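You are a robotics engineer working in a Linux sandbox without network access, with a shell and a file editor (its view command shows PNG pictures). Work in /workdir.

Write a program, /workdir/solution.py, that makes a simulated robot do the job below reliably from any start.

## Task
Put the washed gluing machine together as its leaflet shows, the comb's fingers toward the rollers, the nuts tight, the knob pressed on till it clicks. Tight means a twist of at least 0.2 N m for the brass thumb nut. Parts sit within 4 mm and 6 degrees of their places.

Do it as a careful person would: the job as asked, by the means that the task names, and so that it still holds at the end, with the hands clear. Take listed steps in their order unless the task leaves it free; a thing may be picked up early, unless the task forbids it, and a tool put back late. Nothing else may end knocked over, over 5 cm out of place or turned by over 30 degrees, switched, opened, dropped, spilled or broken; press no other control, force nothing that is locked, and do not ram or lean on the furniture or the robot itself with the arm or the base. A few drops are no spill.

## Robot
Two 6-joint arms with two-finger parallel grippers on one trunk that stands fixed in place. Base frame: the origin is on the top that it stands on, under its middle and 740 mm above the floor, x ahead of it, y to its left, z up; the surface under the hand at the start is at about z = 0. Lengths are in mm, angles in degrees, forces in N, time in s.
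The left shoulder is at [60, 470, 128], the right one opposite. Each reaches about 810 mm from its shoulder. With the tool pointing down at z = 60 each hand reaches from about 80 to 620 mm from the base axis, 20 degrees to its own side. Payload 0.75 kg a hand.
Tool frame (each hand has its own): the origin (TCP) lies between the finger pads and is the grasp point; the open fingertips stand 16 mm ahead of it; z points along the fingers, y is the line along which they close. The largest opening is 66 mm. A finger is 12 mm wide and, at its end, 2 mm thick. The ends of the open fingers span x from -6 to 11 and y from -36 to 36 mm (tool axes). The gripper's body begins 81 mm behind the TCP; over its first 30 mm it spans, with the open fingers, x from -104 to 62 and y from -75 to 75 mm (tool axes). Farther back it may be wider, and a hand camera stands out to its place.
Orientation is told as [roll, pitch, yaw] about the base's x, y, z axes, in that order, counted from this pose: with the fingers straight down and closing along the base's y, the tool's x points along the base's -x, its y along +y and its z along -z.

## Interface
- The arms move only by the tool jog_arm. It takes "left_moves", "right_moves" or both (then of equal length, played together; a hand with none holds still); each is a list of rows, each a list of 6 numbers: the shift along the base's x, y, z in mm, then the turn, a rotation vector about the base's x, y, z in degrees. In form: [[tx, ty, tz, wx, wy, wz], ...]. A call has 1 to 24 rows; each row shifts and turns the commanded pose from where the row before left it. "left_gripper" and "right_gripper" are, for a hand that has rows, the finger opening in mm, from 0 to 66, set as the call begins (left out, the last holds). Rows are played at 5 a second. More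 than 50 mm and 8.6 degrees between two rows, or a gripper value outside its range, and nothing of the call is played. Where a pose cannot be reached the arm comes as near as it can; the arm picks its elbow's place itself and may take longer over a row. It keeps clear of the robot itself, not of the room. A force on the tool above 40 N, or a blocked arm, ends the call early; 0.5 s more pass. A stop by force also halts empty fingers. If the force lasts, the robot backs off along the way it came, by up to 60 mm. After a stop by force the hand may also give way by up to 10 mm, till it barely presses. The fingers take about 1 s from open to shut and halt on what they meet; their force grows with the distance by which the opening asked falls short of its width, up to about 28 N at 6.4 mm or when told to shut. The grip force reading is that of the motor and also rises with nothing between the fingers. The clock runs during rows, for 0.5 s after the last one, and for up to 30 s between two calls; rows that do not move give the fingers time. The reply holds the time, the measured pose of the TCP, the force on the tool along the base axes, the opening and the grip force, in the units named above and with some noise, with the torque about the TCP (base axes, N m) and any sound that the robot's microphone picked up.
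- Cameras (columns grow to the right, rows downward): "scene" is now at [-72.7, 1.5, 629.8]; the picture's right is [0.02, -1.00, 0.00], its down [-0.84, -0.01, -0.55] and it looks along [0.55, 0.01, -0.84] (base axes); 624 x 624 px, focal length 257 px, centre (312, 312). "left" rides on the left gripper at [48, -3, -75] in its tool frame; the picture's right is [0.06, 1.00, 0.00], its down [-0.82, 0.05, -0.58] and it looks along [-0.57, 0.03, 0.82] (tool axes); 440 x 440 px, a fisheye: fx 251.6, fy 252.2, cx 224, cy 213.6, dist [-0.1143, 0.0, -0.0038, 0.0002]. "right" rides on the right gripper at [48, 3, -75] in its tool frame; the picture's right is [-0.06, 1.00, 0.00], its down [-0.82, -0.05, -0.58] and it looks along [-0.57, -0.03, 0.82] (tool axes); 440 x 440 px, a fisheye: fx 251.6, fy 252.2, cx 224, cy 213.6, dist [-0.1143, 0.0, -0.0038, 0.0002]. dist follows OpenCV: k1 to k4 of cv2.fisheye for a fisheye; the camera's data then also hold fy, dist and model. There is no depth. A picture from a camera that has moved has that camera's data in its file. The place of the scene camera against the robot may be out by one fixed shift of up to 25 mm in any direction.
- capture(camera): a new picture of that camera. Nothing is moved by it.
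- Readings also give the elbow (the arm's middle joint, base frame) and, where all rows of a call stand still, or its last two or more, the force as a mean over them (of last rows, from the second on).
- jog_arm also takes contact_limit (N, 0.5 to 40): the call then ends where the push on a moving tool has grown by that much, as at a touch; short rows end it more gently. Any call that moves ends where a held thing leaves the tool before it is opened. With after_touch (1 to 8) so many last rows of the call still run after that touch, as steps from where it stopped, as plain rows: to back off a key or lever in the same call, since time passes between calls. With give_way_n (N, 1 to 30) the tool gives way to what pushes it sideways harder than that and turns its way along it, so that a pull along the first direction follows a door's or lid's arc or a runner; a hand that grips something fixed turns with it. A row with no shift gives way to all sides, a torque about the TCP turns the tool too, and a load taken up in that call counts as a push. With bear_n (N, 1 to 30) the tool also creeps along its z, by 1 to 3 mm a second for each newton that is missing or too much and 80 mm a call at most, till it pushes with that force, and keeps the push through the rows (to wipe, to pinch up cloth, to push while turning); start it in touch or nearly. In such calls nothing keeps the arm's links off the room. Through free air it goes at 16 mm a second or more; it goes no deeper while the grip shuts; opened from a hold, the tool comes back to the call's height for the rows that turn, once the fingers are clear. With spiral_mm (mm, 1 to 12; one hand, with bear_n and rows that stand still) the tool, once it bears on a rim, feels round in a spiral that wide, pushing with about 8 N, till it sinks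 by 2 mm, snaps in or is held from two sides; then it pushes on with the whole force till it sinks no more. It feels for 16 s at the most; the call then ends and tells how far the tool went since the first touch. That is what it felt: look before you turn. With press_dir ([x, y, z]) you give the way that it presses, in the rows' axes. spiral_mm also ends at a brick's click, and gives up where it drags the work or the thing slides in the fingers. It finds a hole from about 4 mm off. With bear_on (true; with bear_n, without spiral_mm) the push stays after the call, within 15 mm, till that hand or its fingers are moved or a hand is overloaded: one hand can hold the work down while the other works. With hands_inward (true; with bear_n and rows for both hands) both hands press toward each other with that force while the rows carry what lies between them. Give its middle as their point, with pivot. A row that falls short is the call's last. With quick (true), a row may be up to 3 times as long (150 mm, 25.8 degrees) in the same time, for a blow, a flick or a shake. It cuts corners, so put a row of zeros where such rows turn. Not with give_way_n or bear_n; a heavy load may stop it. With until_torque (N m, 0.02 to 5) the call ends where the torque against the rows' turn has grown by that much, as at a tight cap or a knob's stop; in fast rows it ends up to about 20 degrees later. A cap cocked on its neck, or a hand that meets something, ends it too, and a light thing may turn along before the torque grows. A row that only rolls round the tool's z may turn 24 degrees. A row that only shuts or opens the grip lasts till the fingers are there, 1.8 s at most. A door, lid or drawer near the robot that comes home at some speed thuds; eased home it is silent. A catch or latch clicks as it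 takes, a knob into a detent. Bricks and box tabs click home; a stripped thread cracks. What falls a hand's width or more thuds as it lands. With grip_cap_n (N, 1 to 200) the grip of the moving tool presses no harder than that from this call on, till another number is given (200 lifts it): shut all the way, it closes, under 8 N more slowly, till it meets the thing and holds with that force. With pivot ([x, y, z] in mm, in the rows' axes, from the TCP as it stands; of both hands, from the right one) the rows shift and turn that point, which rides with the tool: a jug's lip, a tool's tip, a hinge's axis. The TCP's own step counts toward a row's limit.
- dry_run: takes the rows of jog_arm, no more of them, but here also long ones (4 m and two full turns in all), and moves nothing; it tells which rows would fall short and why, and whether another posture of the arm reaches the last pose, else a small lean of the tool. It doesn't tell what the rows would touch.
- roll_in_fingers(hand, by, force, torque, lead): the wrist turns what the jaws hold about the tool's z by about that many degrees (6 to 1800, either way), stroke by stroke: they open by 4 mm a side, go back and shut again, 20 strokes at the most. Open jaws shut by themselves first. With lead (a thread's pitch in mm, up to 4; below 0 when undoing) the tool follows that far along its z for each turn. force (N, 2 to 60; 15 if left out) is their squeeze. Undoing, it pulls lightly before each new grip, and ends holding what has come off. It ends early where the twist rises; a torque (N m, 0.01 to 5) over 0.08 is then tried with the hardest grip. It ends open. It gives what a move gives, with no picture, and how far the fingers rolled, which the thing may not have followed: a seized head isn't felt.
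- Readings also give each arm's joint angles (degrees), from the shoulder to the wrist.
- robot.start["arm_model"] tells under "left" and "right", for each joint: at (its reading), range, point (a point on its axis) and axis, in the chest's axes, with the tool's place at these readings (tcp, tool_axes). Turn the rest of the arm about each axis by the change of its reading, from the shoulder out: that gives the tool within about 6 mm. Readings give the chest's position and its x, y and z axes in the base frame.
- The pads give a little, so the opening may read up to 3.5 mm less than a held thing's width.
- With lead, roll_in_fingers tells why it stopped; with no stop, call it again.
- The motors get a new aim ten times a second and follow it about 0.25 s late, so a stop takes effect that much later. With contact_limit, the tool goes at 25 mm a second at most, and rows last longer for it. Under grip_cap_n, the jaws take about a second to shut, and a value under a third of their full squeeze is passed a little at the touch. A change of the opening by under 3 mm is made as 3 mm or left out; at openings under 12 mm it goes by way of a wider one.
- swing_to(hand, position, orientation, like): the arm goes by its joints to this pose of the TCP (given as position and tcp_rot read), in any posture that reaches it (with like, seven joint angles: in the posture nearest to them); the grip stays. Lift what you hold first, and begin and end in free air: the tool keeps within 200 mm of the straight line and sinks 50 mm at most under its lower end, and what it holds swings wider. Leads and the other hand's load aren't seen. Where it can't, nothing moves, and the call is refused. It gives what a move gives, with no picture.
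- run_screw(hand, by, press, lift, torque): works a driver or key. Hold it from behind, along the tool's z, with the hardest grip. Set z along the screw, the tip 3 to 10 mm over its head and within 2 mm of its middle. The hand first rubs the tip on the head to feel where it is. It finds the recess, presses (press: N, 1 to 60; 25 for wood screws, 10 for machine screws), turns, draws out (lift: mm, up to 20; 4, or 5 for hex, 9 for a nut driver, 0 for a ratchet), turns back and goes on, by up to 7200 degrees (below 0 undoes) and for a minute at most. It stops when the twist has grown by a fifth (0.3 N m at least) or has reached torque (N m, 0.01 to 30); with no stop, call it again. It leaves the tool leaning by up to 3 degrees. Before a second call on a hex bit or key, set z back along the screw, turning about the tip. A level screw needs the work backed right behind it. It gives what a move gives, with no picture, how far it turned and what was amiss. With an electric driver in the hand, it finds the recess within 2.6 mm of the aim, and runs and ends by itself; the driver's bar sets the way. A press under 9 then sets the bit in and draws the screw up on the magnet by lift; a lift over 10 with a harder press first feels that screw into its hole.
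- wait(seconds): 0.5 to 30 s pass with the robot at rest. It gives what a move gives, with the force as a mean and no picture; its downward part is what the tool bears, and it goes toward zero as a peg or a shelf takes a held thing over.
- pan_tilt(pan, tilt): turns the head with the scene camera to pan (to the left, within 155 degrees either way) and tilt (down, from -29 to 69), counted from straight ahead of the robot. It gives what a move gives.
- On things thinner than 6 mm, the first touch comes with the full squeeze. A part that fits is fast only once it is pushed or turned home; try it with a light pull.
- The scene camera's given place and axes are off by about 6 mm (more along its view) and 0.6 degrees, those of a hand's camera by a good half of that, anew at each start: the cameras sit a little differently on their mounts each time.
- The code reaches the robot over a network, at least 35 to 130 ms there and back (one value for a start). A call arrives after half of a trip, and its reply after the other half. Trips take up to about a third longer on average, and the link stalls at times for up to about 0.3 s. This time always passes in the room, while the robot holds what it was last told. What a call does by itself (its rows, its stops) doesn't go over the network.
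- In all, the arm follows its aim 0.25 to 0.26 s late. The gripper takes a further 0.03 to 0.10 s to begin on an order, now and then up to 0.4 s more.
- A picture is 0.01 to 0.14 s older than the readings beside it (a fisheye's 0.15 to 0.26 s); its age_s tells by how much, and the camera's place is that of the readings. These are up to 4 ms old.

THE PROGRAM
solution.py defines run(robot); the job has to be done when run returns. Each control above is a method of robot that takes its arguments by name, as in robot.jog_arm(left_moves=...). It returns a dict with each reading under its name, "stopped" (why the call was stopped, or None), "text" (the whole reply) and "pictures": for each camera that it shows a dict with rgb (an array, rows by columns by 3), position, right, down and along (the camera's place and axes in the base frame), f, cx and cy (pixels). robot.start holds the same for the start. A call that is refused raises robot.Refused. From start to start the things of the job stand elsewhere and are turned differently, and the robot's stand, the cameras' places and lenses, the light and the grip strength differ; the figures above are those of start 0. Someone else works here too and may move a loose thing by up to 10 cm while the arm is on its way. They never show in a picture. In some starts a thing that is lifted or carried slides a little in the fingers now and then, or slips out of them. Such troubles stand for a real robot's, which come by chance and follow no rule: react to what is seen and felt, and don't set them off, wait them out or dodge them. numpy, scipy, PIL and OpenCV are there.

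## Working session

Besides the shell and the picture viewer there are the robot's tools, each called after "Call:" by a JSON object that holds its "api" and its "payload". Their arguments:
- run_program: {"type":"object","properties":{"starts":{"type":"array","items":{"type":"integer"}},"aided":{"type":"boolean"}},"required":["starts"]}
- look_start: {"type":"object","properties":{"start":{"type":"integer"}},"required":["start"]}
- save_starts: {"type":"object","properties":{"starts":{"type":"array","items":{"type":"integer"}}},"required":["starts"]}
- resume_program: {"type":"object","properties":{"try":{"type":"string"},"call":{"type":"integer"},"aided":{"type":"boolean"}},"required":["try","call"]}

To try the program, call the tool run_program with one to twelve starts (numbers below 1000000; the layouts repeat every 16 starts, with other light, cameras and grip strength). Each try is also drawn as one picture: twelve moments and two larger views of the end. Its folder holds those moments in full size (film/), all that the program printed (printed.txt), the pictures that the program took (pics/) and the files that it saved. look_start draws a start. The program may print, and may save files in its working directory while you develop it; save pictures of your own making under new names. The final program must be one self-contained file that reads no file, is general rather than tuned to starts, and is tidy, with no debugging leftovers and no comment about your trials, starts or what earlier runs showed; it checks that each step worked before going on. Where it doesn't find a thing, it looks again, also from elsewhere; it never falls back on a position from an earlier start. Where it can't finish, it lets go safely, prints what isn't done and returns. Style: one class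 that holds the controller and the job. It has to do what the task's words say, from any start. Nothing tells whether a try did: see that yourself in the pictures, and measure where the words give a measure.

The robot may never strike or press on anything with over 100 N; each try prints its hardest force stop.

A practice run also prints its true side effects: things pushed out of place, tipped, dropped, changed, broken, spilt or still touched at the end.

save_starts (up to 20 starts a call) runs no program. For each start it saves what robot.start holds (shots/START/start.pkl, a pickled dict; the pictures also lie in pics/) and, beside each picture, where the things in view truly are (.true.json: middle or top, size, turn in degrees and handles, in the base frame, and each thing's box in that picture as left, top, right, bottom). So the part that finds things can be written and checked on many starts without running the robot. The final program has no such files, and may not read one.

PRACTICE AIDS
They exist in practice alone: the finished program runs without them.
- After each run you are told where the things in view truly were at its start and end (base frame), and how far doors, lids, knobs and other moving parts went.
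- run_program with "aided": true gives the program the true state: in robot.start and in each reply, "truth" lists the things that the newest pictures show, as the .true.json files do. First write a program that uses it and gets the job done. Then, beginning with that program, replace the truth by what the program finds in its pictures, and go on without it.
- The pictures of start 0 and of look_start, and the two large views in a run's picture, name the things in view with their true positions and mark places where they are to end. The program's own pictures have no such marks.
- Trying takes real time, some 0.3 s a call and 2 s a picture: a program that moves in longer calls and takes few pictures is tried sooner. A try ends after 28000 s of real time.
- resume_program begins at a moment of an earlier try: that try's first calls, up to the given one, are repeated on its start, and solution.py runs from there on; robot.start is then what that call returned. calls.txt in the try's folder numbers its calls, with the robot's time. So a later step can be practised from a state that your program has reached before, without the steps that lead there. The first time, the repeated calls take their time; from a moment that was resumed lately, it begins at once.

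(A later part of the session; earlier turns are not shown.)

```bash
cd /workdir; cat src/45_plan.py
```

```text
# ---------------------------------------------------------------------------------- grasps

DETOUR = 14  # the cost of setting a part down on its way


def holds(kind):
    """Every way to hold a kind of part: its pose in the tool, its width there, what speaks against it,
    and how far the hand has to draw back for its fingertips to be clear."""
    if kind.holds is None:
        kind.holds = []
        pad = NUT_PAD if kind is NUT else TIP
        for way, side, angle in itertools.product(kind.grips, SIDES, range(0, 360, 9)):
            along = twist(np.r_[0, 0, 0, way.closing * angle])[:3, :3] @ (X if way.closing[2] else -Z)
            axes = np.column_stack((np.cross(side * way.closing, along), side * way.closing, along))
            tool = rigid(axes, way.point + way.bite * along - axes @ pad)
            if not inside(kind.shape, carry(tool, hand_points(way.width + 6))).any():
                points = carry(inverse(tool), kind.shape.points) - TIP
                depths = -points[(np.abs(points[:, 0]) < 8) & (np.abs(points[:, 1]) > way.width / 2 - 2), 2]
                kind.holds.append(Record(grasp=inverse(tool), width=way.width, cost=way.cost,
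                                         clear=min(depths.max(initial=11) + 5, 34)))
    return kind.holds


def backed(tool, distance):
    return tool @ pose(z=-distance)


def righted(kind, place):
    """The pose in which a part is gripped: the closing fingers turn a leaning comb part way upright."""
    lean = math.degrees(math.atan2(-place[2, 0], place[2, 2]))
    if kind is not COMB or abs(lean) > 65:
        return place
    return place @ pose(z=4, pitch=-np.clip(lean, -22, 22)) @ pose(z=-4)


def stance_cost(hand, tool, gap, site):
    """How poor a tool pose is for taking or leaving a part, with its way in; infinite if it is barred."""
    points, terrain, way = hand_points(gap), site.terrain, [joints(hand, tool)]
    if not in_range(way[0]) or room(hand, way[0], points, terrain.tight, terrain.walls) < 1.5:
        return np.inf
    way += [joints(hand, backed(tool, distance)) for distance in (6, 14, 26, 50)]
    gate, hover = (joints(hand, lifted(tool, height)) for height in site.heights)
    if not all(map(in_range, way + [hover])):
        return np.inf
    if room(hand, joints(hand, lifted(tool, -site.sink)), HAND_BODY, terrain.tight, terrain.walls) < 1.5:
        return np.inf
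    cost = lean_cost(tool) + max(45 - gate[2], 0) ** 2 / 40 + (gate[5] / site.twist) ** 2
    cost += max(way[0][2] + way[0][4] - 195, 0) / 2  # the hand folds back toward the shoulder
    cost += 8 * sum(np.allclose(other[:3], tool[:3], 0, (0.6, 0.6, 0.3, 20)) for other in terrain.tried)
    cost += max(10 - room(hand, hover, points, terrain.tight, terrain.walls), 0) / 2
    for heights, penalty in ((terrain.wide, 1), (terrain.fair, 4), (terrain.tight, np.inf)):
        least = min(room(hand, q, points, heights, terrain.walls) for q in way)
        if least > 1.5:
            return cost + max(5 - least, 0) / 2
        cost += penalty
    return cost


def lean_cost(tool):
    return (1 + tool[2, 2]) * 30 + tool[2, 1] ** 2 * 40


def make_site(kind, place, spare, terrain, lean=(0, 57), heights=(0, 60), sink=0):
    """A pose in which a part may be taken or left, with this much spare opening and lean of the tool.

    The hand has to work at two heights above it too, and its body needs room to sink so far.
    """
    place = lifted(place, max(-carry(place, kind.cloud)[:, 2].min(), 0))
    places = np.array([place @ turn for turn in kind.turns])
    most, least = np.cos(np.radians(lean))
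    tools = [sorted((tool for tool in places @ inverse(hold.grasp) if least < -tool[2, 2] <= most + 1e-6),
                    key=lean_cost) for hold in holds(kind)]
    return Record(kind=kind, place=place, spare=spare, terrain=terrain, heights=heights, sink=sink, tools=tools,
                  twist=40 if kind is NUT and lean[1] < 10 else 200, known={},
                  bounds=np.array([lean_cost(options[0]) if options else np.inf for options in tools]))


def best_stance(site, hand, k):
    """Cost and tool pose of the best way for a hand to be at a site in one of the holds."""
    if (hand, k) not in site.known:
        best, gap = (np.inf, None), min(holds(site.kind)[k].width + site.spare, 66)
        for tool in site.tools[k]:
            if lean_cost(tool) < best[0] - 0.01:
                best = min(best, (stance_cost(hand, tool, gap, site), tool), key=lambda pair: pair[0])
        site.known[hand, k] = best
    return site.known[hand, k]


def plan_move(start, end, limit=np.inf):
    """The best way to carry a part from one site to another without letting go; its cost may be infinite."""
    best = Record(cost=limit, hand=None)
    bounds = start.bounds + end.bounds + [hold.cost for hold in holds(start.kind)]
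    for k, hand in itertools.product(np.argsort(bounds), SHOULDERS):
        if bounds[k] >= best.cost:
            break
        hold, (first, pick) = holds(start.kind)[k], best_stance(start, hand, k)
        if hold.cost + first + end.bounds[k] < best.cost:
            second, place = best_stance(end, hand, k)
            if (cost := hold.cost + first + second) < best.cost:
                best = Record(cost=cost, hand=hand, hold=hold, pick=pick, place=place @ hold.grasp, end=end)
    return best if best.hand else Record(cost=np.inf)


def stopovers(start, rest):
    """Sites on the bare table for a part in this rest: between the arms, and near where it lies."""
    kind, terrain = start.kind, start.terrain
    spots = np.stack(np.meshgrid(np.arange(100, 560, 10), np.arange(-450, 450, 10)), -1).reshape(-1, 2)
    size = max(kind.plan) / 2
    spare = below(terrain.space, spots) - min(size, 25)
    usable = (spare > 14) & (below(terrain.walls, spots) > size + 70)
    reach = np.max([norm(spots - shoulder[:2]) for shoulder in SHOULDERS.values()], 0)
    for costs in [reach] * 4 + [norm(spots - start.place[:2, 3]) / 2] * 3:
        spot = spots[np.where(usable, costs - 3 * np.minimum(spare, size + 25), np.inf).argmin()]
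        if not usable.any():
            break
        usable &= norm(spots - spot) > 60
        for yaw in (0,) if kind.axis and abs(rest[2, kind.axis]) > 0.9 else range(0, 360, 30):
            place = pose(*spot, yaw=yaw) @ rest
            if below(terrain.space, carry(place, kind.cloud)).min() > 14:
                yield make_site(kind, place, 12, terrain)


def plan_direct(start, goal):
    """The move straight to a seat.  Only the comb shows which way round it is while it lies on its side."""
    upright = start.kind is COMB or tilt(start.kind, start.place, goal.place) < 60
    return plan_move(start, goal) if upright else Record(cost=np.inf)


def plan_route(start, goal):
    """The first move of the best way to a goal: straight there, or by a stop on the table."""
    def off(place):
        return tilt(start.kind, place, goal.place)

    best = plan_direct(start, goal)
    for rest in sorted(start.kind.stands, key=off):
        if best.cost <= DETOUR + 10 or off(rest) > max(off(start.place) - 20, 6):
            break
        for site in stopovers(start, rest):
            onward = plan_move(site, goal, best.cost - DETOUR).cost if off(rest) < 6 else 1.6 * off(rest)
            first = plan_move(start, site, best.cost - DETOUR - onward) if onward < best.cost else best
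            if first.cost + DETOUR + onward < best.cost:
                best, best.cost = first, first.cost + DETOUR + onward
    return best


def plan_shunt(start, goal):
    """The move of a part that lies hemmed in to a place from which there is a way to its goal."""
    rest = min(start.kind.stands + start.kind.falls, key=lambda rest: tilt(start.kind, start.place, rest))
    sites = sorted(stopovers(start, rest), key=lambda site: -below(start.terrain.walls, site.place[:3, 3]) // 60)
    moves = (move for site in sites if (move := plan_move(start, site)).cost < np.inf)
    return next((move for move in itertools.islice(moves, 12) if plan_route(move.end, goal).cost < np.inf),
                Record(cost=np.inf))


def plan_return(hand, kind, grasp, gap, home):
    """Where to leave a part that is held so: at the site it came from if the hand can, else on the table."""
    for site in itertools.chain([home], *(stopovers(home, rest) for rest in kind.stands)):
        tools = [site.place @ turn @ inverse(grasp) for turn in kind.turns]
        cost, tool = min(((stance_cost(hand, tool, gap, site), tool) for tool in tools if tool[2, 2] < -0.5),
                         key=lambda pair: pair[0], default=(np.inf, None))
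        if cost < np.inf:
            return tool @ grasp
    return home.place


def nearest(kind, place, like):
    """Of the poses that leave a part just as it lies, the one turned most like another."""
    place = min((place @ turn for turn in kind.turns), key=lambda other: norm(between(other, like)[3:]))
    if kind.axis is not None:
        place = place @ rigid(spin(kind.axis, between(place, like)[3:] @ place[:3, kind.axis]))
    return place


def gap_between(kind, first, second):
    """The farthest that a point of a part moves from one pose to another."""
    return norm(carry(first, kind.cloud) - carry(second, kind.cloud)).max()
```

```bash
cd /workdir; cat src/50_control.py; cat dev/t8.py; cat dev/harness.py dev/e_job.py dev/e_res.py dev/mk.py
```

```text
class Assembler:
    """The controller of both arms and the job that they do."""

    def __init__(self, robot):
        self.robot, self.reading = robot, robot.start
        self.arms = [Record(hand=hand, span=slice(3 + 18 * k, 21 + 18 * k), held=None, grasp=None, width=54,
                            slack=np.zeros(6), trim=np.zeros(6), parked=False)
                     for k, hand in enumerate(("right", "left"))]
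        # What is unknown: the frame's x, y and yaw, then for each arm its joints' offsets, their
        # give under weight and its camera's place.
        self.errors = np.zeros(39)
        self.doubt = np.diag(np.square(np.r_[25, 25, 3, np.tile(
            (1, 1, 1, 3, 3, 3.5, 0, .3, .3, .4, .4, 0, .5, .5, .9, .3, .3, .3), 2)]))
        self.loose, self.fitted, self.failures, self.tried, self.fallen = [], [], [], [], set()
        self.seen, self.bare, self.pale, self.clutter = np.zeros((4, *MAP_SIZE), bool)
        self.walls, self.worker, self.focus, self.clicked = None, None, np.zeros(3), False
        for arm in self.arms:
            arm.aim = self.motors(arm)
            arm.given = inverse(forward(arm.hand, arm.aim)) @ make_view(robot.start["pictures"][arm.hand]).pose

    # ------------------------------------------------------------------ where the arms are

    def motors(self, arm):
        read = self.reading
        return joints(arm.hand, pose(*read[arm.hand + "_position"], *read[arm.hand + "_tcp_rot"]) @ DOWN)

    def angles(self, arm):
        return flexed(self.motors(arm), self.errors[arm.span]) + arm.trim

    def tool(self, arm):
        return forward(arm.hand, self.angles(arm))

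    def gap(self, arm):
        return self.reading[arm.hand + "_finger_gap"]

    def by_distance(self, point):
        return sorted(self.arms, key=lambda arm: norm(point - SHOULDERS[arm.hand]))

    def machine(self, errors=None):
        x, y, yaw = (self.errors if errors is None else errors)[:3]
        return pose(x, y, yaw=yaw)

    # ------------------------------------------------------------------ moving

    def play(self, arm, aims, gap=None, halts=(), **options):
        """Send the arm's motors through these joint aims, one to a row.  Any stop but the halts is a setback."""
        aims = [confined(aim, AIM_RANGE) for aim in aims]
        if np.abs(np.diff([arm.aim] + aims, axis=0)).max() > 40:
            raise Setback(f"the {arm.hand} arm is at the end of its reach")
        if gap is not None:
            options[arm.hand + "_gripper"] = float(np.clip(gap, 0, 66))
        arm.parked = False
        while aims:
            batch = [arm.aim]
            while aims and len(batch) + len(more := list(in_rows(arm.hand, batch[-1], aims[0]))) <= 25:
                batch, aims = batch + more, aims[1:]
            rows = [between(forward(arm.hand, a), forward(arm.hand, b)).tolist() for a, b in zip(batch, batch[1:])]
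            try:
                self.reading = self.robot.jog_arm(**{arm.hand + "_moves": rows}, **options)
            except self.robot.Refused as refusal:
                raise Setback(f"a move was refused: {refusal}") from refusal
            for aim in batch[1:]:
                arm.aim, arm.slack = aim, np.clip(arm.slack + aim - arm.aim, -FRICTION, FRICTION)
            self.note('TEXT', arm.aim - self.motors(arm), [t for t in self.reading["text"].split('\n') if 'row' in t or 'measured' in t]) if ('measured' in self.reading["text"] or 'out of reach' in self.reading["text"]) and not self.reading["stopped"] or np.abs(arm.aim - self.motors(arm)).max() > 6 and not self.reading["stopped"] else None
            stopped = self.reading["stopped"] or ""
            self.clicked |= any(sound in str(self.reading.get("heard")) for sound in ("click", "snap"))
            self.note('SOUND', self.reading.get("heard")) if self.reading.get("heard") else None
            self.note('STOP', stopped[:90]) if stopped and 'torque' not in stopped else None
            if stopped or any(word in self.reading["text"] for word in ("pose is now the measured", "out of reach")):
                self.anchor(arm)
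            if arm.held and gap is None and ("left the tool" in stopped or self.gap(arm) < 0.9 * arm.width - 4):
                kind, arm.held, self.focus = arm.held, None, self.carried(arm)[:3, 3]
                self.fallen.add(kind.name)
                raise Setback(f"the {kind.name} slipped out of the {arm.hand} hand")
            if "meet the robot's body" in self.reading["text"]:
                stopped = "it would meet the robot's body"
            if stopped and not any(halt in stopped for halt in halts):
                raise Setback(f"the {arm.hand} arm was halted: {stopped}")

    def anchor(self, arm):
        """After a stop the robot takes the measured pose for its command."""
        arm.aim, arm.slack = self.motors(arm), np.zeros(6)

    def follow(self, arm, path, pace=30, rest=1, **options):
        """From free air, move through true joint angles at a pace in mm to a row, allowing for friction."""
        path = np.array([self.angles(arm), *path])
        dense = np.vstack([np.linspace(a, b, 12) for a, b in zip(path, path[1:])])
        tools = [forward(arm.hand, q) for q in dense]
        steps = np.array([between(a, b) for a, b in zip(tools, tools[1:])])
        effort = np.maximum(norm(steps[:, :3]) / pace, norm(steps[:, 3:]) / 6.5)
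        effort = np.r_[0, np.cumsum(np.maximum(effort, np.abs(np.diff(dense, axis=0)).max(1) / 9))]
        count = int(effort[-1]) + 1 + 2 * (effort[-1] > 1.5)
        speed = np.minimum(np.minimum(np.arange(count), np.arange(count)[::-1]) / 3 + 1 / 3, 1)
        aims, last, slack = [], path[0], arm.slack
        for done in np.cumsum(speed) / speed.sum() * effort[-1]:
            q = np.array([np.interp(done, effort, column) for column in dense.T])
            last, slack = q, np.clip(slack + 4 * (q - last), -FRICTION, FRICTION)
            aims.append(q - path[0] + arm.aim - arm.slack + slack)
        self.play(arm, aims + aims[-1:] * rest, **options)

    def glide(self, arm, goal, pace=12, **options):
        """Move the tool along a straight line."""
        start = self.tool(arm)
        step = between(start, goal)
        shares = np.linspace(0, 1, int(norm(step[:3]) / 15) + 2)[1:]
        self.follow(arm, [joints(arm.hand, moved(start, step * share)) for share in shares], pace, **options)

    def trace(self, arm, offsets, **options):
        """Take the command, unturned, through these offsets from where it is."""
        command = forward(arm.hand, arm.aim)
        self.play(arm, [joints(arm.hand, rigid(command[:3, :3], command[:3, 3] + offset))
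                        for offset in offsets], **options)

    def shift(self, arm, offset, pace=5, **options):
        count = int(norm(offset) / pace) + 1
        self.trace(arm, np.outer(np.arange(1, count + 1) / count, offset), **options)

    def line_up(self, arm, goal, point, back, within=0.6):
        """Bring a point of the tool to where a pose has it, ready to go on straight against 'back'.

        Each try comes in by the same loop, which takes up the joints' slack in the same way, so
        that what it misses by can be made good in the next.
        """
        out = unit((goal[:3, 3] - SHOULDERS[arm.hand]) * (1, 1, 0))
        loop = np.outer((12, 12, 12, 12, 8, 4, 0), back) + np.outer((0, 1, 1, 0, 0, 0, 0), 6 * np.cross(Z, out) - 7 * out)
        for attempt in range(5):
            miss = carry(goal, point) - carry(self.tool(arm), point)
            turn = between(self.tool(arm), goal)[3:]
            if attempt and norm(np.cross(miss, back)) < within + 0.1 * attempt and abs(miss @ back) < 2.5:
                break
            if norm(miss) > 25:
                raise Setback(f"the {arm.hand} arm does not get to where it is sent")
            command = forward(arm.hand, arm.aim)
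            if attempt == 1 and norm(turn) > 0.7:
                command = moved(command, np.r_[carry(command, point) - carry(moved(command, np.r_[0, 0, 0, turn]), point), turn])
            self.play(arm, [joints(arm.hand, moved(command, np.r_[miss + offset, 0, 0, 0])) for offset in loop])
        self.note('line_up', attempt, miss, turn)

    def roll(self, arm, angle, pace=22, **options):
        """Turn the last joint alone, to this angle."""
        turn = angle - arm.aim[5]
        self.play(arm, list(np.linspace(arm.aim, np.r_[arm.aim[:5], angle], int(abs(turn) / pace) + 2)[1:]), **options)

    def fingers(self, arm, gap, **options):
        self.play(arm, [arm.aim] * 2, gap, **options)

    # ------------------------------------------------------------------ keeping clear

    def standing(self):
        """Shapes and poses of the frame and of what has been fitted to it."""
        return [(FRAME, self.machine())] + [(part.kind.shape, self.machine() @ part.seat) for part in self.fitted]

    def terrain(self, skip=None):
        """Height maps of all that stands on the table: with a tight, a fair and a wide margin."""
        heights = np.float32(14 * cv2.morphologyEx(np.uint8(self.clutter), cv2.MORPH_OPEN, np.ones((9, 9))))
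        for shape, place in self.standing() + [(p.kind.shape, p.pose) for p in self.loose if p is not skip]:
            stamp(heights, shape, place)
        tight, fair, wide = (cv2.dilate(heights, disc(margin)) for margin in (2, 6, 12))
        bare = cv2.morphologyEx(np.uint8(self.bare), cv2.MORPH_CLOSE, np.ones((15, 15)))
        bare[:, int(self.machine()[1, 3] + SPAN - 40 - MAP_CORNER[1]):] = 0
        space = cv2.distanceTransform(np.uint8(bare & (heights == 0) & (self.walls > 70)), cv2.DIST_L2, 5)
        return Record(tight=tight, fair=fair, wide=wide, walls=self.walls, space=space, tried=self.tried)

    def clearance(self, points):
        """How far these points are above what stands near them."""
        return (points[:, 2] - below(self.terrain().wide, points)).min()

    def body(self, arm, gap=None):
        """Points of the gripper and of what it holds, in tool axes."""
        points = hand_points(self.gap(arm) if gap is None else gap)
        if arm.held:
            points = np.vstack((points, carry(arm.grasp, arm.held.cloud)))
        return points

    def find_way(self, arm, goal, gap=None):
        """A path of joint angles through free air to a pose, over whatever lies in between; or None."""
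        def raised(q, height, radii=(0, 600)):
            tool = forward(arm.hand, q)
            tool = lifted(tool, max(height - carry(tool, points)[:, 2].min() - TIP[2], 0))
            *out, up = tool[:3, 3] - HAND * tool[:3, 2] - SHOULDERS[arm.hand]
            radius = min(np.clip(norm(out), *radii), math.sqrt(max(598 ** 2 - up ** 2, 1)))
            tool[:2, 3] += np.array(out) * (radius / norm(out) - 1)
            return confined(joints(arm.hand, tool), JOINT_RANGE)

        def rooms(path, heights):
            return np.array([room(arm.hand, q, points, heights, terrain.walls) for a, b in zip(path, path[1:])
                             for q in np.linspace(a, b, int(np.abs(b - a).max() / 1.5) + 2)])

        terrain = self.terrain()
        points = np.vstack([self.body(arm, g) for g in {self.gap(arm), self.gap(arm) if gap is None else gap}])
        start, end = self.angles(arm), joints(arm.hand, goal)
        ends = [rooms((q, q), terrain.wide)[0] for q in (start, end)]
        best = np.inf, None
        for swing, share, radii, height in itertools.product(
                (0, 0.3), (1, 0.35), ((0, 600), (300, 460), (370, 370), (290, 290)), (0, 100, 170, 210, 260)):
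            ahead = swing * (end - start) * (1, 0, 0, 0, 0, 1)
            path = [start, raised(start, share * height), raised(start + ahead, height, radii),
                    raised(end - ahead, height, radii), raised(end, share * height), end]
            lack = np.maximum(18 - rooms(path, terrain.wide), 0)
            if (cost := lack @ lack + height / 2) < best[0]:
                margins = rooms(path, terrain.tight)
                if margins.min() >= min(0, margins[0] - 3):
                    best = cost, path[1:]
            if best[1] and lack.max() <= max(18 - min(ends), 0) < 12:
                break
        return best[1]

    def travel(self, arm, goal, gap=None, path=None):
        """Take the tool to a pose, with the other arm out of the way."""
        for other in self.arms:
            if other is not arm and goal is not PARKED[arm.hand]:
                self.park(other)
        path = path or self.find_way(arm, goal, gap)
        if path is None:
            raise Setback(f"no free way for the {arm.hand} arm")
        self.follow(arm, path, 24 if arm.held else 34, rest=2, gap=gap)
        arm.trim = np.zeros(6)

    def park(self, arm):
        if not arm.parked:
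            self.travel(arm, PARKED[arm.hand])
            arm.parked = True

    # ------------------------------------------------------------------ looking

    def camera(self, arm, errors, motors):
        mount = arm.mount @ twist(errors[arm.span][12:])
        return forward(arm.hand, flexed(motors, errors[arm.span])) @ mount

    def look(self, arm, lost=False):
        """A hand camera's view.  Where the frame shows in it, it also teaches the calibration."""
        mount = arm.mount @ twist(self.errors[arm.span][12:])
        view = make_view(self.robot.capture(camera=arm.hand)["pictures"][arm.hand], (mount, self.gap(arm)), arm.mat)
        motors = joints(arm.hand, view.pose @ inverse(arm.given))
        view.pose = self.camera(arm, self.errors, motors)
        view.motors = motors  #dev
        others = self.standing()[1:] + [(part.kind.shape, part.pose) for part in self.loose]
        if arm.held:
            others.append((arm.held.shape, view.pose @ inverse(mount) @ arm.grasp))

        def apparent(errors):
            return view.pose @ inverse(self.camera(arm, errors, motors)) @ self.machine(errors)

        machine = self.machine()
        slopes = np.zeros((6, len(self.errors)))
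        for k in np.r_[0:3, arm.span]:
            slopes[:, k] = between(machine, apparent(self.errors + 0.01 * np.eye(len(self.errors))[k])) / 0.01
        jitter = slopes[:, arm.span][:, 12:] * (0.5, 0.5, 0.5, 0.12, 0.12, 0.12)
        doubt = slopes @ self.doubt @ slopes.T + jitter @ jitter.T
        fit = fit_edges(view, FRAME, machine, doubt, others, (9, 6, 4, 2.5))
        if lost and fit.score < 0.6:
            fit = find_frame(view, machine, doubt)
        view.fit = fit  #dev
        view.sees_frame = fit.length > 60 and fit.score > 0.45
        if view.sees_frame:
            gain = self.doubt @ slopes.T @ np.linalg.inv(doubt)
            left = np.linalg.inv(fit.information / 2 + np.linalg.inv(doubt))
            self.errors = self.errors + gain @ between(machine, fit.pose)
            self.doubt = self.doubt - gain @ (doubt - left) @ gain.T
            view.pose = self.machine() @ inverse(fit.pose) @ view.pose
        view.machine = self.machine()
        view.tool = view.pose @ inverse(arm.mount @ twist(self.errors[arm.span][12:]))
< truncated lines 265-287 >
...table, walls, and things other than these parts."""
        rows, columns = np.indices(np.array(MAP_SIZE) // 2) * 2 + 0.5
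        points = np.stack((rows + MAP_CORNER[0], columns + MAP_CORNER[1], 0 * rows), -1)
        places, slant = project(view, points), norm(points - view.pose[:3, 3]) / view.pose[2, 3]

        def charted(mask, most=2.2):
            return np.kron(sample(mask, places) & (slant < most), np.ones((2, 2), bool))

        green = np.any([view.free & False] + blobs(view.tints == MAT, 400), 0)
        self.seen |= charted(view.tints > BURNT)
        self.bare |= charted(green)
        self.pale |= charted(np.isin(view.tints, (PALE, DIM)))
        self.walls = wall_distance(self.pale & ~self.bare | ~self.seen, self.bare, self.machine())
        if parts is not None:
            known = np.any([silhouette(view, shape, place, 4) for shape, place in self.standing() + parts], 0)
            self.clutter &= ~charted(view.tints == MAT)
            self.clutter |= charted((view.tints > MAT) & ~known, 1.25)

    def scan(self, view, centre, radius, kinds=KINDS):
        """Bring the list of loose parts up to date round a place.  Gives what this view shows there."""
        def rank(part):
            return (part.quality - 0.7) * part.shown * math.sqrt(part.scale)

        middle_y = self.machine()[1, 3]
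        view.walled = below(self.walls, on_level(view, np.indices(view.free.shape[::-1]).T, 0)) < 0
        known = [part for part in self.loose if norm(part.pose[:2, 3] - centre[:2]) < radius]
        fits = [fit for fit in find_parts(view, kinds, centre, radius, self.standing(), self.fallen, known)
                if on_table(carry(fit.pose, fit.kind.cloud), self.walls) and fit.pose[1, 3] < middle_y + SPAN]
        news = list(fits)
        for part in list(self.loose):
            now = judge(view, part.kind, Record(pose=part.pose, score=0, length=0))
            rivals = [fit for fit in news if clash(fit, now, self.fallen)
                      or fit.kind is part.kind and norm(between(fit.pose, part.pose)[:3]) < 0.5 * min(fit.kind.plan) + 10]
            gone = now.shown > 0.7 and now.inner < -0.35 and norm(part.pose[:2, 3] - centre[:2]) < radius
            if gone or any(rank(fit) > 0.8 * rank(part) for fit in rivals):
                self.loose = [other for other in self.loose if other is not part]
            else:
                news = [fit for fit in news if not any(fit is rival for rival in rivals)]
        self.loose += news
        self.chart(view, [(part.kind.shape, part.pose) for part in self.loose + fits])
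        return fits

    def survey(self, distance=290, yaw=0, kinds=KINDS):
        """Look the table over for loose parts."""
        middle_y = self.machine()[1, 3]
        spots = np.stack(np.meshgrid(np.arange(0, 640, 30), np.arange(-600, middle_y + SPAN - 20, 30), 10.), -1).reshape(-1, 3)
        inward = np.abs(carry(inverse(self.machine()), spots)[:, :2]) - (60, 110)
        spots = spots[[on_table(spot[None], self.walls) for spot in spots] & (inward > 0).any(1)]
        for arm in self.arms[::-1]:
            while True:
                mine = spots[(spots[:, 1] > middle_y + 60) == (arm.hand == "left")]
                crowd = (np.abs(mine[:, None] - spots) < (0.3 * distance, 0.5 * distance, 1)).all(2).sum(1)
                if not len(mine) or crowd.max() < 3:
                    break
                point = mine[crowd.argmax()]
                view = self.look_at(arm, point, distance, yaw)
                done = norm(spots - point) < 50
                if view:
                    self.scan(view, point, 0.75 * distance, kinds)
                    glare = np.any([~view.free] + blobs(view.tints == BURNT, 2500), 0)
                    clear = cv2.erode(np.uint8(~glare), disc(18)) & view.open
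                    done |= (norm(spots - point) < 0.7 * distance) & (sample(clear, project(view, spots)) > 0)
                spots = spots[~done]

    def spot_frame(self):
        """Find the frame with the head's camera, turning the head if it isn't in sight."""
        picture = self.robot.start["pictures"]["scene"]
        for pan, tilt in ((0, 50), (25, 55), (-25, 55), (0, 35), (0, 65)):
            view = make_view(picture)
            for red in blobs(cv2.dilate(np.uint8(view.tints == RED), disc(2)), 500)[:1]:
                guess = pose(*on_level(view, middle(red), 25)[:2])
                fit = find_frame(view, guess, spread((20, 20, 20, 1.5, 1.5, 6)))
                self.note('FRAME', fit.score, fit.length)
                if fit.score > 0.3:
                    self.errors[:2] = self.focus[:2] = fit.pose[:2, 3]
                    view.pose = self.machine() @ inverse(fit.pose) @ view.pose
                    return self.chart(view)
            self.robot.pan_tilt(pan=pan, tilt=tilt)
            picture = self.robot.capture(camera="scene")["pictures"]["scene"]
        raise Setback("the machine's frame is not seen")

    def get_bearings(self):
        """Find the frame and the free table, calibrate both arms on the frame, and look for the parts."""
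        for arm in self.arms:
            view = make_view(self.robot.start["pictures"][arm.hand])
            arm.mat = view.mat
            arm.mount = fit_fingers(view, arm.given, self.robot.start[arm.hand + "_finger_gap"])
        if self.walls is None:
            self.spot_frame()
        for arm, side in zip(self.arms, (-1, 1)):
            sightings = 0
            for distance, yaw, pitch, y in ((320, 0, 0, 30), (300, -70, -15, 20), (250, 30, 0, 80), (330, -60, -35, 0)):
                point = carry(self.machine(), np.array((0, side * y, 20)))
                if view := self.look_at(arm, point, distance, side * yaw, pitch, lost=True):
                    self.chart(view)
                    sightings += view.sees_frame
            if sightings < 2:
                raise Setback(f"the {arm.hand} hand does not see the frame")
        self.survey()
from mk import *
STUB = make_shape(rods=[(1, 0, 0, -128, -114, 5), (1, 0, 0, -114, -112, 8.2)], step=1)
out=[]
for d in sorted(glob.glob('/workdir/runs/04[0-3]_*')):
    run=d.split('/')[-1]; D=load(run); row=[]
    for i,l in enumerate(D['log'][:20]):
        for n,T,q in l.get('found',[]):
            if n!='brass roller': continue
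            v=view_of(l); T=T if T[1,1]>0 else T@pose(yaw=180)
            fs=[fit_edges(v,STUB,T@pose(yaw=y),spread((1,1,1,.1,.1,.1)),[(BRASS.shape,T@pose(yaw=y+180))],(2.5,)) for y in (0,180)]
            row.append('%s%.2f/%d %.2f/%d'%('' if T is not None else '!',fs[0].score,fs[0].length,fs[1].score,fs[1].length))
    print(run[4:],' | '.join(row))

# ======================= dev harness =======================
import pickle, time, os, sys, re
np.set_printoptions(precision=2,suppress=True,linewidth=170,floatmode='fixed')
cv2.setNumThreads(0)
def guarded(robot,body):
    import traceback
    a=Dev(robot)
    try: body(a)
    except Exception as e:
        a.say('EXC',repr(e)[:300],[f'{f.name}:{f.lineno}' for f in traceback.extract_tb(e.__traceback__)][2:])
    finally: a.save()
class Dev(Assembler):
    def __init__(s,robot):
        s.log=[]; s.tag=''; s.t0=time.process_time(); s.w0=time.time()
        class R:
            start=robot.start; n=0; Refused=robot.Refused
            def __getattr__(r,name):
                f=getattr(robot,name)
                def g(**kw):
                    out=f(**kw); r.n+=1
                    if name=='capture': s.last=out; s.pic=out['pictures'][kw['camera']]
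                    return out
                return g
        r=R()
        if 'left_position' not in r.start or 'left' not in r.start.get('pictures',{}) or 'scene' not in r.start['pictures']:
            r.start=dict(robot.wait(seconds=0.5)); r.start['pictures']={h:robot.capture(camera=h)['pictures'][h] for h in ('left','right')}; r.n=3
        super().__init__(r)
    def say(s,*a): print(f'[{s.robot.n} {s.reading["time_s"]:.0f}s cpu{time.process_time()-s.t0:.0f}]',*a,flush=True)
    def look(s,arm,*a,**k):
        v=super().look(arm,*a,**k)
        with open('pics.pkl','ab') as f: pickle.dump(s.pic,f)
        s.log.append(dict(pose=v.pose,free=np.packbits(v.free),hand=arm.hand,tool=v.tool,gap=s.gap(arm),motors=v.motors,machine=s.machine(),tag=s.tag,n=s.robot.n,
            things=[(t.kind.name,t.pose.copy()) for t in s.loose],fitted=[(t.kind.name,t.seat) for t in s.fitted],held=(arm.held.name,arm.grasp.copy()) if arm.held else None,fit=(v.fit.score,v.fit.length),truth=s.last.get('truth'),fallen=set(s.fallen)))
        if s.verbose: s.say('look',len(s.log)-1,arm.hand,'frame %.2f %d'%(v.fit.score,v.fit.length),'trim',arm.trim)
        return v
    verbose=False
    def scan(s,v,c,r,*a):
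        F=super().scan(v,c,r,*a); s.log[-1].update(centre=c,radius=r,found=[(f.kind.name,f.pose.copy(),f.quality) for f in F]); return F
    def census(s): return ' '.join('%s%s(%.0f,%.0f,%.1f)'%(t.kind.name[:3],'v' if t.pose[2,2]<-.5 else '',*t.pose[:2,3],t.quality) for t in sorted(s.loose,key=lambda t:t.kind.name))
    def count(s): return ' '.join('%s:%d'%(k.name[:4],n) for k in KINDS for n in [sum(t.kind is k for t in s.loose)] if n!=k.count) or 'complete'
    def save(s): pickle.dump(dict(log=s.log,errors=s.errors,doubt=s.doubt,bare=np.packbits(s.bare),pale=np.packbits(s.pale),seen=np.packbits(s.seen),clutter=np.packbits(s.clutter),loose=[(t.kind.name,t.pose,t.quality,t.scale,t.shown) for t in s.loose],mounts=[getattr(a,'mount',None) for a in s.arms]),open('log.pkl','wb'))
    quiet=False
    def note(s,*a):
        with open('notes.txt','a') as f: print(f'[{s.robot.n} {s.reading["time_s"]:.0f}s L{len(s.log)-1}]',*[round(float(x),2) if isinstance(x,(float,np.floating)) else x for x in a],file=f)
    STATE=('errors','doubt','loose','fitted','seen','bare','pale','clutter','arms','failures','tried','fallen','focus')
    def dump(s,path):
        class P(pickle.Pickler):
            def persistent_id(p,o): return o.name if any(o is k for k in KINDS) else next((i for i,t in enumerate(STEPS) if t is o),None)
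        for t in s.loose: t.mask=None
        d={k:getattr(s,k) for k in s.STATE}; d['worker']=s.worker.hand if s.worker else None
        for k in ('seen','bare','pale','clutter'): d[k]=np.packbits(d[k])
        with open(path,'wb') as f: P(f).dump(d)
    def restore(s,path,arms=False):
        class U(pickle.Unpickler):
            def persistent_load(p,n): return STEPS[n] if isinstance(n,int) else next(k for k in KINDS if k.name==n)
        d=U(open(path,'rb')).load()
        for k in ('seen','bare','pale','clutter'): d[k]=np.unpackbits(d[k])[:MAP_SIZE[0]*MAP_SIZE[1]].reshape(MAP_SIZE)>0
        for new,old in zip(s.arms,d.pop('arms')):
            for k in (old.__dict__ if arms else ('mount','mat','given')): setattr(new,k,getattr(old,k))
        s.tried=[]; s.__dict__.update(d); s.worker=next((a for a in s.arms if getattr(a,'hand',0)==d.get('worker')),None); s.walls=wall_distance(s.pale&~s.bare|~s.seen,s.bare,s.machine())
    def prepare(s):
        S=os.getcwd().split('start')[-1]; path=f'/workdir/cache/{S}.pkl'
        if os.path.exists(path): s.restore(path)
        else:
            s.get_bearings(); s.survey(); s.dump(path)
    def watch(s,arm,*a):
        v=super().watch(arm,*a); s.log[-1]['grasp']=arm.grasp; return v
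    def where(s,e):
        import traceback
        return ' '.join(f'{f.name}:{f.lineno}' for f in traceback.extract_tb(e.__traceback__)[2:])
    def get_bearings(s):
        if s.walls is not None and s.loose: return
        S=os.getcwd().split('start')[-1]; path=f'/workdir/cache/{S}.pkl'
        if s.cached and os.path.exists(path): s.restore(path)
        else: super().get_bearings(); s.dump(path)
        s.say(s.count(),s.machine()[:2,3].round()); s.note('CENSUS',s.census())
    cached=False
    def do(s,k):
        s.tag=STEPS[k].kind.name; s.note('=====',k,s.tag)
        super().do(k); s.dump(f'ck{k+1}.pkl'); s.note('DONE',k+1,'call',s.robot.n,'wall',int(time.time()-s.w0))
    def persist(s,action,kind=None):
        if getattr(action,'args',None) and action.args[0]<s.first: return True
        if getattr(action,'args',None) and action.args[0]>=s.last_step: return True
        return super().persist(action,kind)
    first=0; last_step=99
    drop_in=None
    def play(s,arm,aims,gap=None,*a,**k):
        """dev: let the part fall after so many rows of carrying"""
        if s.drop_in is None or not arm.held or gap is not None: return super().play(arm,aims,gap,*a,**k)
        if s.drop_in>=len(aims): s.drop_in-=len(aims); return super().play(arm,aims,gap,*a,**k)
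        n,s.drop_in=s.drop_in,None
        super().play(arm,list(aims[:n+1]),None,*a,**k)
        kind,arm.held,s.focus=arm.held,None,s.carried(arm)[:3,3]
        super().play(arm,list(aims[n+1:n+3]) or [arm.aim],min(arm.width+20,66),halts=("",))
        s.fallen.add(kind.name); s.note('DROPPED',kind.name,s.focus)
        raise Setback(f"the {kind.name} was let fall")
def body(a):
    undone=a.assemble()
    import resource
    a.say('undone',undone,'wall',int(time.time()-a.w0),'MB',resource.getrusage(resource.RUSAGE_SELF).ru_maxrss//1000)
def run(robot): guarded(robot,body)
def body(a):
    src,k=open('/workdir/dev/resume.txt').read().split()[:2]; last=int(open('/workdir/dev/resume.txt').read().split()[2])
    a.restore(f'/workdir/runs/{src}/ck{k}.pkl',arms=True); a.first=int(k); a.last_step=last
    for arm in a.arms: arm.parked=False
    undone=a.assemble()
    a.say('undone',undone,'wall',int(time.time()-a.w0))
def run(robot): guarded(robot,body)
from lib import *
exec(open('/workdir/dev/harness.py').read())
def make(run,i,D=None):
    D=D or load(run); l=D['log'][i]; a=Dev.__new__(Dev); a.note=lambda *x:None
    U=lambda k:np.unpackbits(D[k])[:MAP_SIZE[0]*MAP_SIZE[1]].reshape(MAP_SIZE)>0
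    a.seen,a.bare,a.pale,a.clutter=map(U,('seen','bare','pale','clutter')); a.errors=D['errors'].copy(); a.fallen=set(l.get('fallen',())); a.failures=[]; a.tried=[]
    a.loose=[Record(kind=KIND[n],pose=T,quality=1.4,shown=1,scale=1) for n,T in l['things']]
    a.fitted=STEPS[:len(l['fitted'])]; a.walls=wall_distance(a.pale&~a.bare|~a.seen,a.bare,a.machine())
    arm=Record(hand=l['hand'],held=KIND[l['held'][0]] if l['held'] else None,grasp=l['held'][1] if l['held'] else None)
    a.angles=lambda arm: joints(l['hand'],l['tool']); a.gap=lambda arm: l['gap']
    return a,arm,l,D
def parts_of_room(hand,q,points,heights,walls):
    elbow, wrist, tool = limbs(hand, q)
    corners = carry(pose(*SHOULDERS[hand], yaw=q[0]), 300 * spin(1, q[1] - 11.3)[:, 2] + UPPER_CORNERS); points=carry(tool,points)
    return np.array(((points[:, 2] - below(heights, points)).min(),below(walls,points).min()-10,below(walls,corners).min()-10,below(walls, np.linspace(elbow, wrist, 5)).min() - 32,norm(points[:, :2] - SHOULDERS[hand][:2]).min() - 85))

def viewed(a,l):
    v=view_of(l); v.walled=below(a.walls, on_level(v, np.indices(v.free.shape[::-1]).T, 0)) < 0; return v
```

```bash
cd /workdir; sed -n 258,292p src/50_control.py; cat dev/f.sh dev/nn.sh dev/r_check.py dev/lib.py; ls runs | tail -30
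```

```text
            gain = self.doubt @ slopes.T @ np.linalg.inv(doubt)
            left = np.linalg.inv(fit.information / 2 + np.linalg.inv(doubt))
            self.errors = self.errors + gain @ between(machine, fit.pose)
            self.doubt = self.doubt - gain @ (doubt - left) @ gain.T
            view.pose = self.machine() @ inverse(fit.pose) @ view.pose
        view.machine = self.machine()
        view.tool = view.pose @ inverse(arm.mount @ twist(self.errors[arm.span][12:]))
        arm.trim = joints(arm.hand, view.tool) - flexed(motors, self.errors[arm.span])
        return view

    def look_at(self, arm, point, distance, yaw=0, pitch=0, lost=False):
        """View a point from about this distance, with the hand turned as nearly so as can be."""
        terrain, points = self.terrain(), self.body(arm, 66)
        sight = arm.mount[:3, 3] + distance * spin(1, -13)[:, 2]
        out = point - SHOULDERS[arm.hand]
        lean = np.r_[unit(out[:2]) @ spin(2, -90)[:2, :2].T, 0]
        for tilt, turn in sorted(itertools.product((0, 12, 24, 36, 48, -12, -24, -36), range(-180, 180, 30)),
                                 key=lambda pair: abs(pair[0]) + abs(pair[1]) / 3):
            tool = twist(np.r_[0, 0, 0, lean * tilt]) @ pose(pitch=pitch, yaw=yaw + turn) @ DOWN
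            tool[:3, 3] = point - tool[:3, :3] @ sight
            q = joints(arm.hand, tool)
            if in_range(q) and room(arm.hand, q, points, terrain.wide, terrain.walls) > 20:
                path = self.find_way(arm, tool, 66)
                if path is not None:
                    self.travel(arm, tool, 66, path)
                    return self.look(arm, lost)
        return None

    def chart(self, view, parts=None):
        """Note where a view shows the bare table, walls, and things other than these parts."""
        rows, columns = np.indices(np.array(MAP_SIZE) // 2) * 2 + 0.5
        points = np.stack((rows + MAP_CORNER[0], columns + MAP_CORNER[1], 0 * rows), -1)
        places, slant = project(view, points), norm(points - view.pose[:3, 3]) / view.pose[2, 3]

        def charted(mask, most=2.2):
f () 
{ 
    awk "/===== $2 /{p=1} /DONE $(($2+1)) /{p=0} p" ../runs/$1/notes.txt | grep -E "$3" | sed -E 's/^\[[0-9]+ //; s/ +/ /g; s/ do:[0-9]+//; s/\[0.00 0.00 0.00\] //' | cut -c1-${5:-150} | head -${4:-12};
    echo
}
#!/bin/bash
# nn.sh run from to regex count
awk -v a=$2 -v b=$3 '{match($0,/L[0-9]+\]/); n=substr($0,RSTART+1,RLENGTH-2)+0; if(n>=a&&n<=b) print}' /workdir/runs/$1/notes.txt | grep -E "$4" | sed -E 's/^\[[0-9]+ //; s/ +/ /g; s/ (do|fetch|approach|act|free_hands|search):[0-9]+.*//' | cut -c1-${6:-130} | head -${5:-14}
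import re,glob,sys,numpy as np,collections
np.set_printoptions(precision=1,suppress=True,linewidth=170)
R=collections.defaultdict(list); P=[]
for d in sorted(sum((glob.glob(f'/workdir/runs/{p}_*') for p in sys.argv[1:]),[])):
    k=None; first=True
    for line in open(d+'/notes.txt'):
        if m:=re.search(r'===== (\d+) (.*)',line): k=(int(m[1]),m[2]); first=True
        if m:=re.search(r'CHECK \[(.*)\] (\S+)',line):
            v=np.array(m[1].split()+[m[2]],float)
            if first: R[k].append((v,d[-7:]))
            first=False
        if k and k[0]==2 and (m:=re.search(r'PECK \w+ \[.*?\] \[(.*?)\] short (\S+)',line)): P.append(np.array(m[1].split()+[m[2]],float))
for k in sorted(R):
    A=np.array([v for v,_ in R[k]]); n=np.linalg.norm(A[:,:3],axis=1)
    print(k,len(A),'mean',A.mean(0),'sd',A.std(0),'dist top',np.sort(n)[-4:],'short top',np.sort(A[:,6])[-4:])
P=np.array(P); print(P.mean(0),P.std(0),np.sort(P[:,2]))
"""dev: load the sources as one module namespace"""
import glob, sys, pickle, types
def source(): return ''.join(open(f).read() for f in sorted(glob.glob('/workdir/src/[0-9]*.py')))
open('/workdir/dev/core.py','w').write(source())
sys.path.insert(0,'/workdir/dev')
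from core import *
from mont import mont
np.set_printoptions(precision=2,suppress=True,linewidth=170,floatmode='fixed')
def show(view,items=(),sc=2,gamma=0.75,mask=None,others=()):
    rgb=view.rgb.copy()
    if mask is not None: rgb[~mask]=rgb[~mask]*0.6+np.array([0,0,70])
    im=cv2.resize((255*(rgb/255.)**gamma).clip(0,255).astype(np.uint8),None,fx=sc,fy=sc,interpolation=cv2.INTER_CUBIC)
    items=list(items)
    for k,(sh,T) in enumerate(items):
        P,_=in_sight(view,sh,T,items[:k]+items[k+1:]+list(others))
        for u,v in ((project(view,P)+.5)*sc-.5).round().astype(int):
            if 0<=v<im.shape[0]-1 and 0<=u<im.shape[1]-1: im[v:v+1+(sc>2.4),u:u+1+(sc>2.4)]=[(0,255,255),(0,0,255),(255,0,255),(255,0,0)][k%4]
    return im
def read_pose(r,h): 
    return pose(*r[h+'_position'],*r[h+'_tcp_rot'])@DOWN
def load(run):
    D=pickle.load(open(f'/workdir/runs/{run}/log.pkl','rb'))
    if D['log'] and 'pic' not in D['log'][0]:
        f=open(f'/workdir/runs/{run}/pics.pkl','rb')
        for l in D['log']: l['pic']=pickle.load(f)
    return D
def view_of(l):
    v=make_view(l['pic']); v.pose=l['pose']; v.free=np.unpackbits(l['free'])[:v.free.size].reshape(v.free.shape)>0; v.tool=l['tool']; v.machine=l['machine']; paint(v); return v
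PAL=np.array([(0,0,160),(0,200,255),(0,130,0),(255,220,0),(170,110,50),(255,0,0),(0,0,0),(100,100,130),(240,240,240)],np.uint8)
KIND={k.name:k for k in KINDS}
040_start71
040_start72
040_start73
040_start75
040_start76
040_start77
041_start10
041_start12
041_start14
041_start15
041_start2
041_start3
041_start5
041_start7
042_start74
042_start78
042_start79
042_start81
042_start82
042_start85
042_start88
042_start93
043_start104
043_start83
043_start84
043_start86
043_start87
043_start89
043_start90
043_start91
```

```bash
cd /workdir/dev; source f.sh; for r in 043_start104 043_start87 042_start93 043_start90 043_start83; do echo $r; f $r 2 "PLAN|PECK|LOW|CHECK|SETBACK" 14 175; done
```

```text
043_start104
365s L49] PLAN pan right 0.74 True [347.44 42.00 13.07] tool z [ 0.02 0.15 -0.99] x [ 0.01 -0.99 -0.15]
414s L55] PECK False [ 0.84 3.02 5.18 1.15 -0.09 -0.31] short -3.15 [-0.3, 0.9, 0.3]
415s L56] LOW [ 1.05 3.64 3.91 1.80 -0.39 -0.34] short 6.67 [-0.9, -0.5, 9.0]
416s L57] LOW [ 1.22 4.68 3.89 2.00 -0.41 -0.55] short 6.93 [-1.8, -2.0, 15.4]
419s L58] LOW [ 1.39 6.94 3.72 1.96 -0.27 -0.70] short 6.62 [-1.4, 1.4, 13.5]
419s L59] LOW [ 1.36 6.89 3.70 2.06 -0.28 -0.70] short 6.76 [-1.4, 1.4, 13.5]
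419s L59] SETBACK the pan does not go home mount:1809 put_in:1800 lower:1795
453s L63] PLAN pan left 0.83 True [347.62 42.61 13.17] tool z [ 0.01 -0.17 -0.99] x [-0.00 0.99 -0.17]
488s L69] PECK False [-0.07 0.36 4.61 -0.33 0.22 0.41] short -4.79 [0.6, -1.1, 0.4]
489s L70] LOW [ 0.80 -0.79 1.84 -1.10 -0.06 -0.00] short 3.4 [-0.7, 0.9, 2.8]
497s L71] CHECK [ 0.80 -1.03 -0.13 -0.44 -0.45 0.42] 0.76

043_start87
566s L66] PLAN pan right 0.85 True [459.72 -48.45 14.01] tool z [ 0.04 0.15 -0.99] x [-0.04 -0.99 -0.16]
612s L73] PECK False [ 1.23 2.51 5.00 1.16 -0.90 0.70] short -2.85 [0.0, 1.4, 0.9]
621s L74] PECK False [ 1.36 3.66 5.76 0.75 -0.19 0.10] short -3.07 [0.4, 1.4, 1.9]
622s L75] LOW [ 1.50 4.08 3.88 1.83 -0.59 -0.16] short 6.8 [-0.8, -0.4, 3.1]
623s L76] LOW [ 1.33 5.20 3.38 2.46 -0.66 -0.37] short 7.23 [-2.2, -1.8, 11.8]
627s L77] LOW [ 1.53 6.90 3.60 2.32 -0.51 -0.54] short 7.16 [-1.2, 1.3, 12.0]
627s L78] LOW [ 1.57 6.95 3.59 2.23 -0.45 -0.53] short 6.98 [-1.2, 1.3, 12.0]
627s L78] SETBACK the pan does not go home mount:1809 put_in:1800 lower:1795
656s L82] PLAN pan right 1.38 True [460.88 -44.07 14.12] tool z [ 0.03 0.16 -0.99] x [-0.04 -0.99 -0.16]
710s L90] PECK False [ 0.52 1.35 3.44 -0.28 0.12 0.04] short -6.1 [0.0, 1.4, 0.3]
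719s L91] CHECK [ 1.35 0.88 0.04 -0.18 -0.67 -0.25] 0.69

042_start93
390s L49] PLAN pan left 0.73 True [429.10 46.61 14.00] tool z [ 0.04 -0.02 -1.00] x [-0.29 0.96 -0.03]
437s L55] PECK False [0.31 0.09 4.82 0.56 0.19 0.13] short -4.28 [0.8, -0.7, 2.3]
445s L56] CHECK [ 0.99 3.39 2.00 1.30 -0.94 0.10] 4.39
449s L57] CHECK [ 0.65 2.03 2.78 2.38 -0.63 0.69] 6.48
455s L58] CHECK [ 1.32 3.06 1.14 0.80 -2.75 0.25] 3.92

043_start90
495s L60] PLAN pan right 0.74 True [401.77 -98.41 16.76] tool z [ 0.02 0.13 -0.99] x [-0.01 -0.99 -0.13]
537s L66] PECK False [ 1.74 1.73 2.54 0.06 -0.27 -0.22] short -7.21 [0.4, 1.3, 0.2]
545s L67] CHECK [ 1.25 -0.57 -0.24 -0.40 -0.61 -0.09] 0.68

043_start83
266s L39] PLAN pan right 0.81 True [466.78 -56.67 13.95] tool z [ 0.06 0.14 -0.99] x [-0.15 -0.98 -0.15]
315s L45] PECK False [ 2.04 1.99 4.66 0.06 -0.48 0.15] short -4.97 [0.6, 1.1, 1.6]
316s L46] LOW [ 2.22 2.05 3.25 0.16 -1.50 -0.34] short 4.36 [-0.7, 1.6, 2.4]
325s L47] CHECK [ 0.41 0.56 -0.41 -0.45 -0.47 -0.00] 0.49
```

```bash
cd /workdir/dev; ./nn.sh 043_start87 70 78 "." 30 170; ./nn.sh 043_start87 87 91 "." 30 170; ./nn.sh 043_start104 53 57 "." 30 170
```

```text
593s L70] hold 0.48 273 [ 0.67 -0.55 -4.28 2.32 -1.59 -0.51] frame 0.77 216
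598s L71] hold 0.65 312 [-0.04 0.66 -1.17 -1.07 2.29 0.75] frame 0.75 99
601s L72] hold 0.69 314 [-0.19 0.00 -0.10 -0.14 0.02 0.01] frame 0.75 129
611s L72] line_up 4 [0.01 1.25 1.19] [ 0.01 -0.09 -0.12]
612s L73] hold 0.69 320 [ 0.17 -0.58 0.76 0.60 -0.57 -0.54] frame 0.62 155
612s L73] PECK False [0.00 0.00 0.00] [ 1.23 2.51 5.00 1.16 -0.90 0.70] short -2.85 [0.0, 1.4, 0.9]
620s L73] line_up 3 [-0.34 -0.47 0.17] [ 0.14 0.03 -0.08]
621s L74] hold 0.68 318 [-0.38 0.10 -0.41 0.02 -0.27 -0.01] frame 0.64 165
621s L74] PECK False [0.00 0.00 0.00] [ 1.36 3.66 5.76 0.75 -0.19 0.10] short -3.07 [0.4, 1.4, 1.9]
622s L75] hold 0.73 263 [ 0.04 0.42 -1.33 0.16 -0.91 0.17] frame 0.66 151
622s L75] LOW [ 1.50 4.08 3.88 1.83 -0.59 -0.16] short 6.8 [-0.8, -0.4, 3.1]
623s L76] hold 0.72 312 [ 0.01 0.19 -0.76 0.14 -0.22 0.20] frame 0.67 146
623s L76] LOW [ 1.33 5.20 3.38 2.46 -0.66 -0.37] short 7.23 [-2.2, -1.8, 11.8]
627s L77] hold 0.69 306 [ 0.15 0.09 -1.31 0.09 0.43 0.29] frame 0.66 145
627s L77] LOW [ 1.53 6.90 3.60 2.32 -0.51 -0.54] short 7.16 [-1.2, 1.3, 12.0]
627s L78] hold 0.69 306 [-0.02 -0.01 0.01 -0.06 0.11 0.01] frame 0.67 145
627s L78] LOW [ 1.57 6.95 3.59 2.23 -0.45 -0.53] short 6.98 [-1.2, 1.3, 12.0]
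627s L78] SETBACK the pan does not go home
690s L87] hold 0.48 270 [-0.32 -0.60 -2.37 2.21 -0.11 -0.45] frame 0.78 221
697s L87] TEXT [ 0.68 -6.38 9.82 -0.56 -7.22 0.88] []
700s L88] hold 0.50 317 [-0.12 -0.12 -0.90 -0.30 1.17 0.01] frame 0.70 120
704s L89] hold 0.56 313 [-0.06 0.31 -0.41 -0.52 -0.35 -0.04] frame 0.71 117
709s L89] line_up 2 [-0.15 -0.16 -0.11] [ 0.31 -0.00 0.13]
710s L90] hold 0.57 311 [ 0.01 0.03 -0.04 0.10 -0.11 -0.07] frame 0.66 185
710s L90] PECK False [0.00 0.00 0.00] [ 0.52 1.35 3.44 -0.28 0.12 0.04] short -6.1 [0.0, 1.4, 0.3]
719s L91] CHECK [ 1.35 0.88 0.04 -0.18 -0.67 -0.25] 0.69
719s L91] DONE 3 call 289 wall 943
719s L91] ===== 3 brass roller
719s L91] PLAN brass roller left 0.9 True [187.05 268.37 36.56] tool z [-0.05 -0.15 -0.99] x [ 0.29 0.95 -0.16]
399s L53] hold 0.72 268 [-0.18 -0.02 0.25 -0.21 -0.10 0.05] frame 0.94 74
402s L54] hold 0.71 269 [-0.14 -0.01 -0.07 0.05 0.03 0.01] frame 0.86 123
412s L54] line_up 4 [0.90 0.60 0.55] [-0.46 -0.15 0.46]
414s L55] hold 0.70 268 [-0.15 0.10 -0.13 0.01 0.03 -0.06] frame 0.65 120
414s L55] PECK False [0.00 0.00 0.00] [ 0.84 3.02 5.18 1.15 -0.09 -0.31] short -3.15 [-0.3, 0.9, 0.3]
415s L56] hold 0.75 268 [-0.16 0.02 -0.15 0.24 -0.21 -0.03] frame 0.69 143
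415s L56] LOW [ 1.05 3.64 3.91 1.80 -0.39 -0.34] short 6.67 [-0.9, -0.5, 9.0]
416s L57] hold 0.74 260 [ 0.08 0.06 -0.41 0.03 0.35 0.10] frame 0.72 140
416s L57] LOW [ 1.22 4.68 3.89 2.00 -0.41 -0.55] short 6.93 [-1.8, -2.0, 15.4]
```

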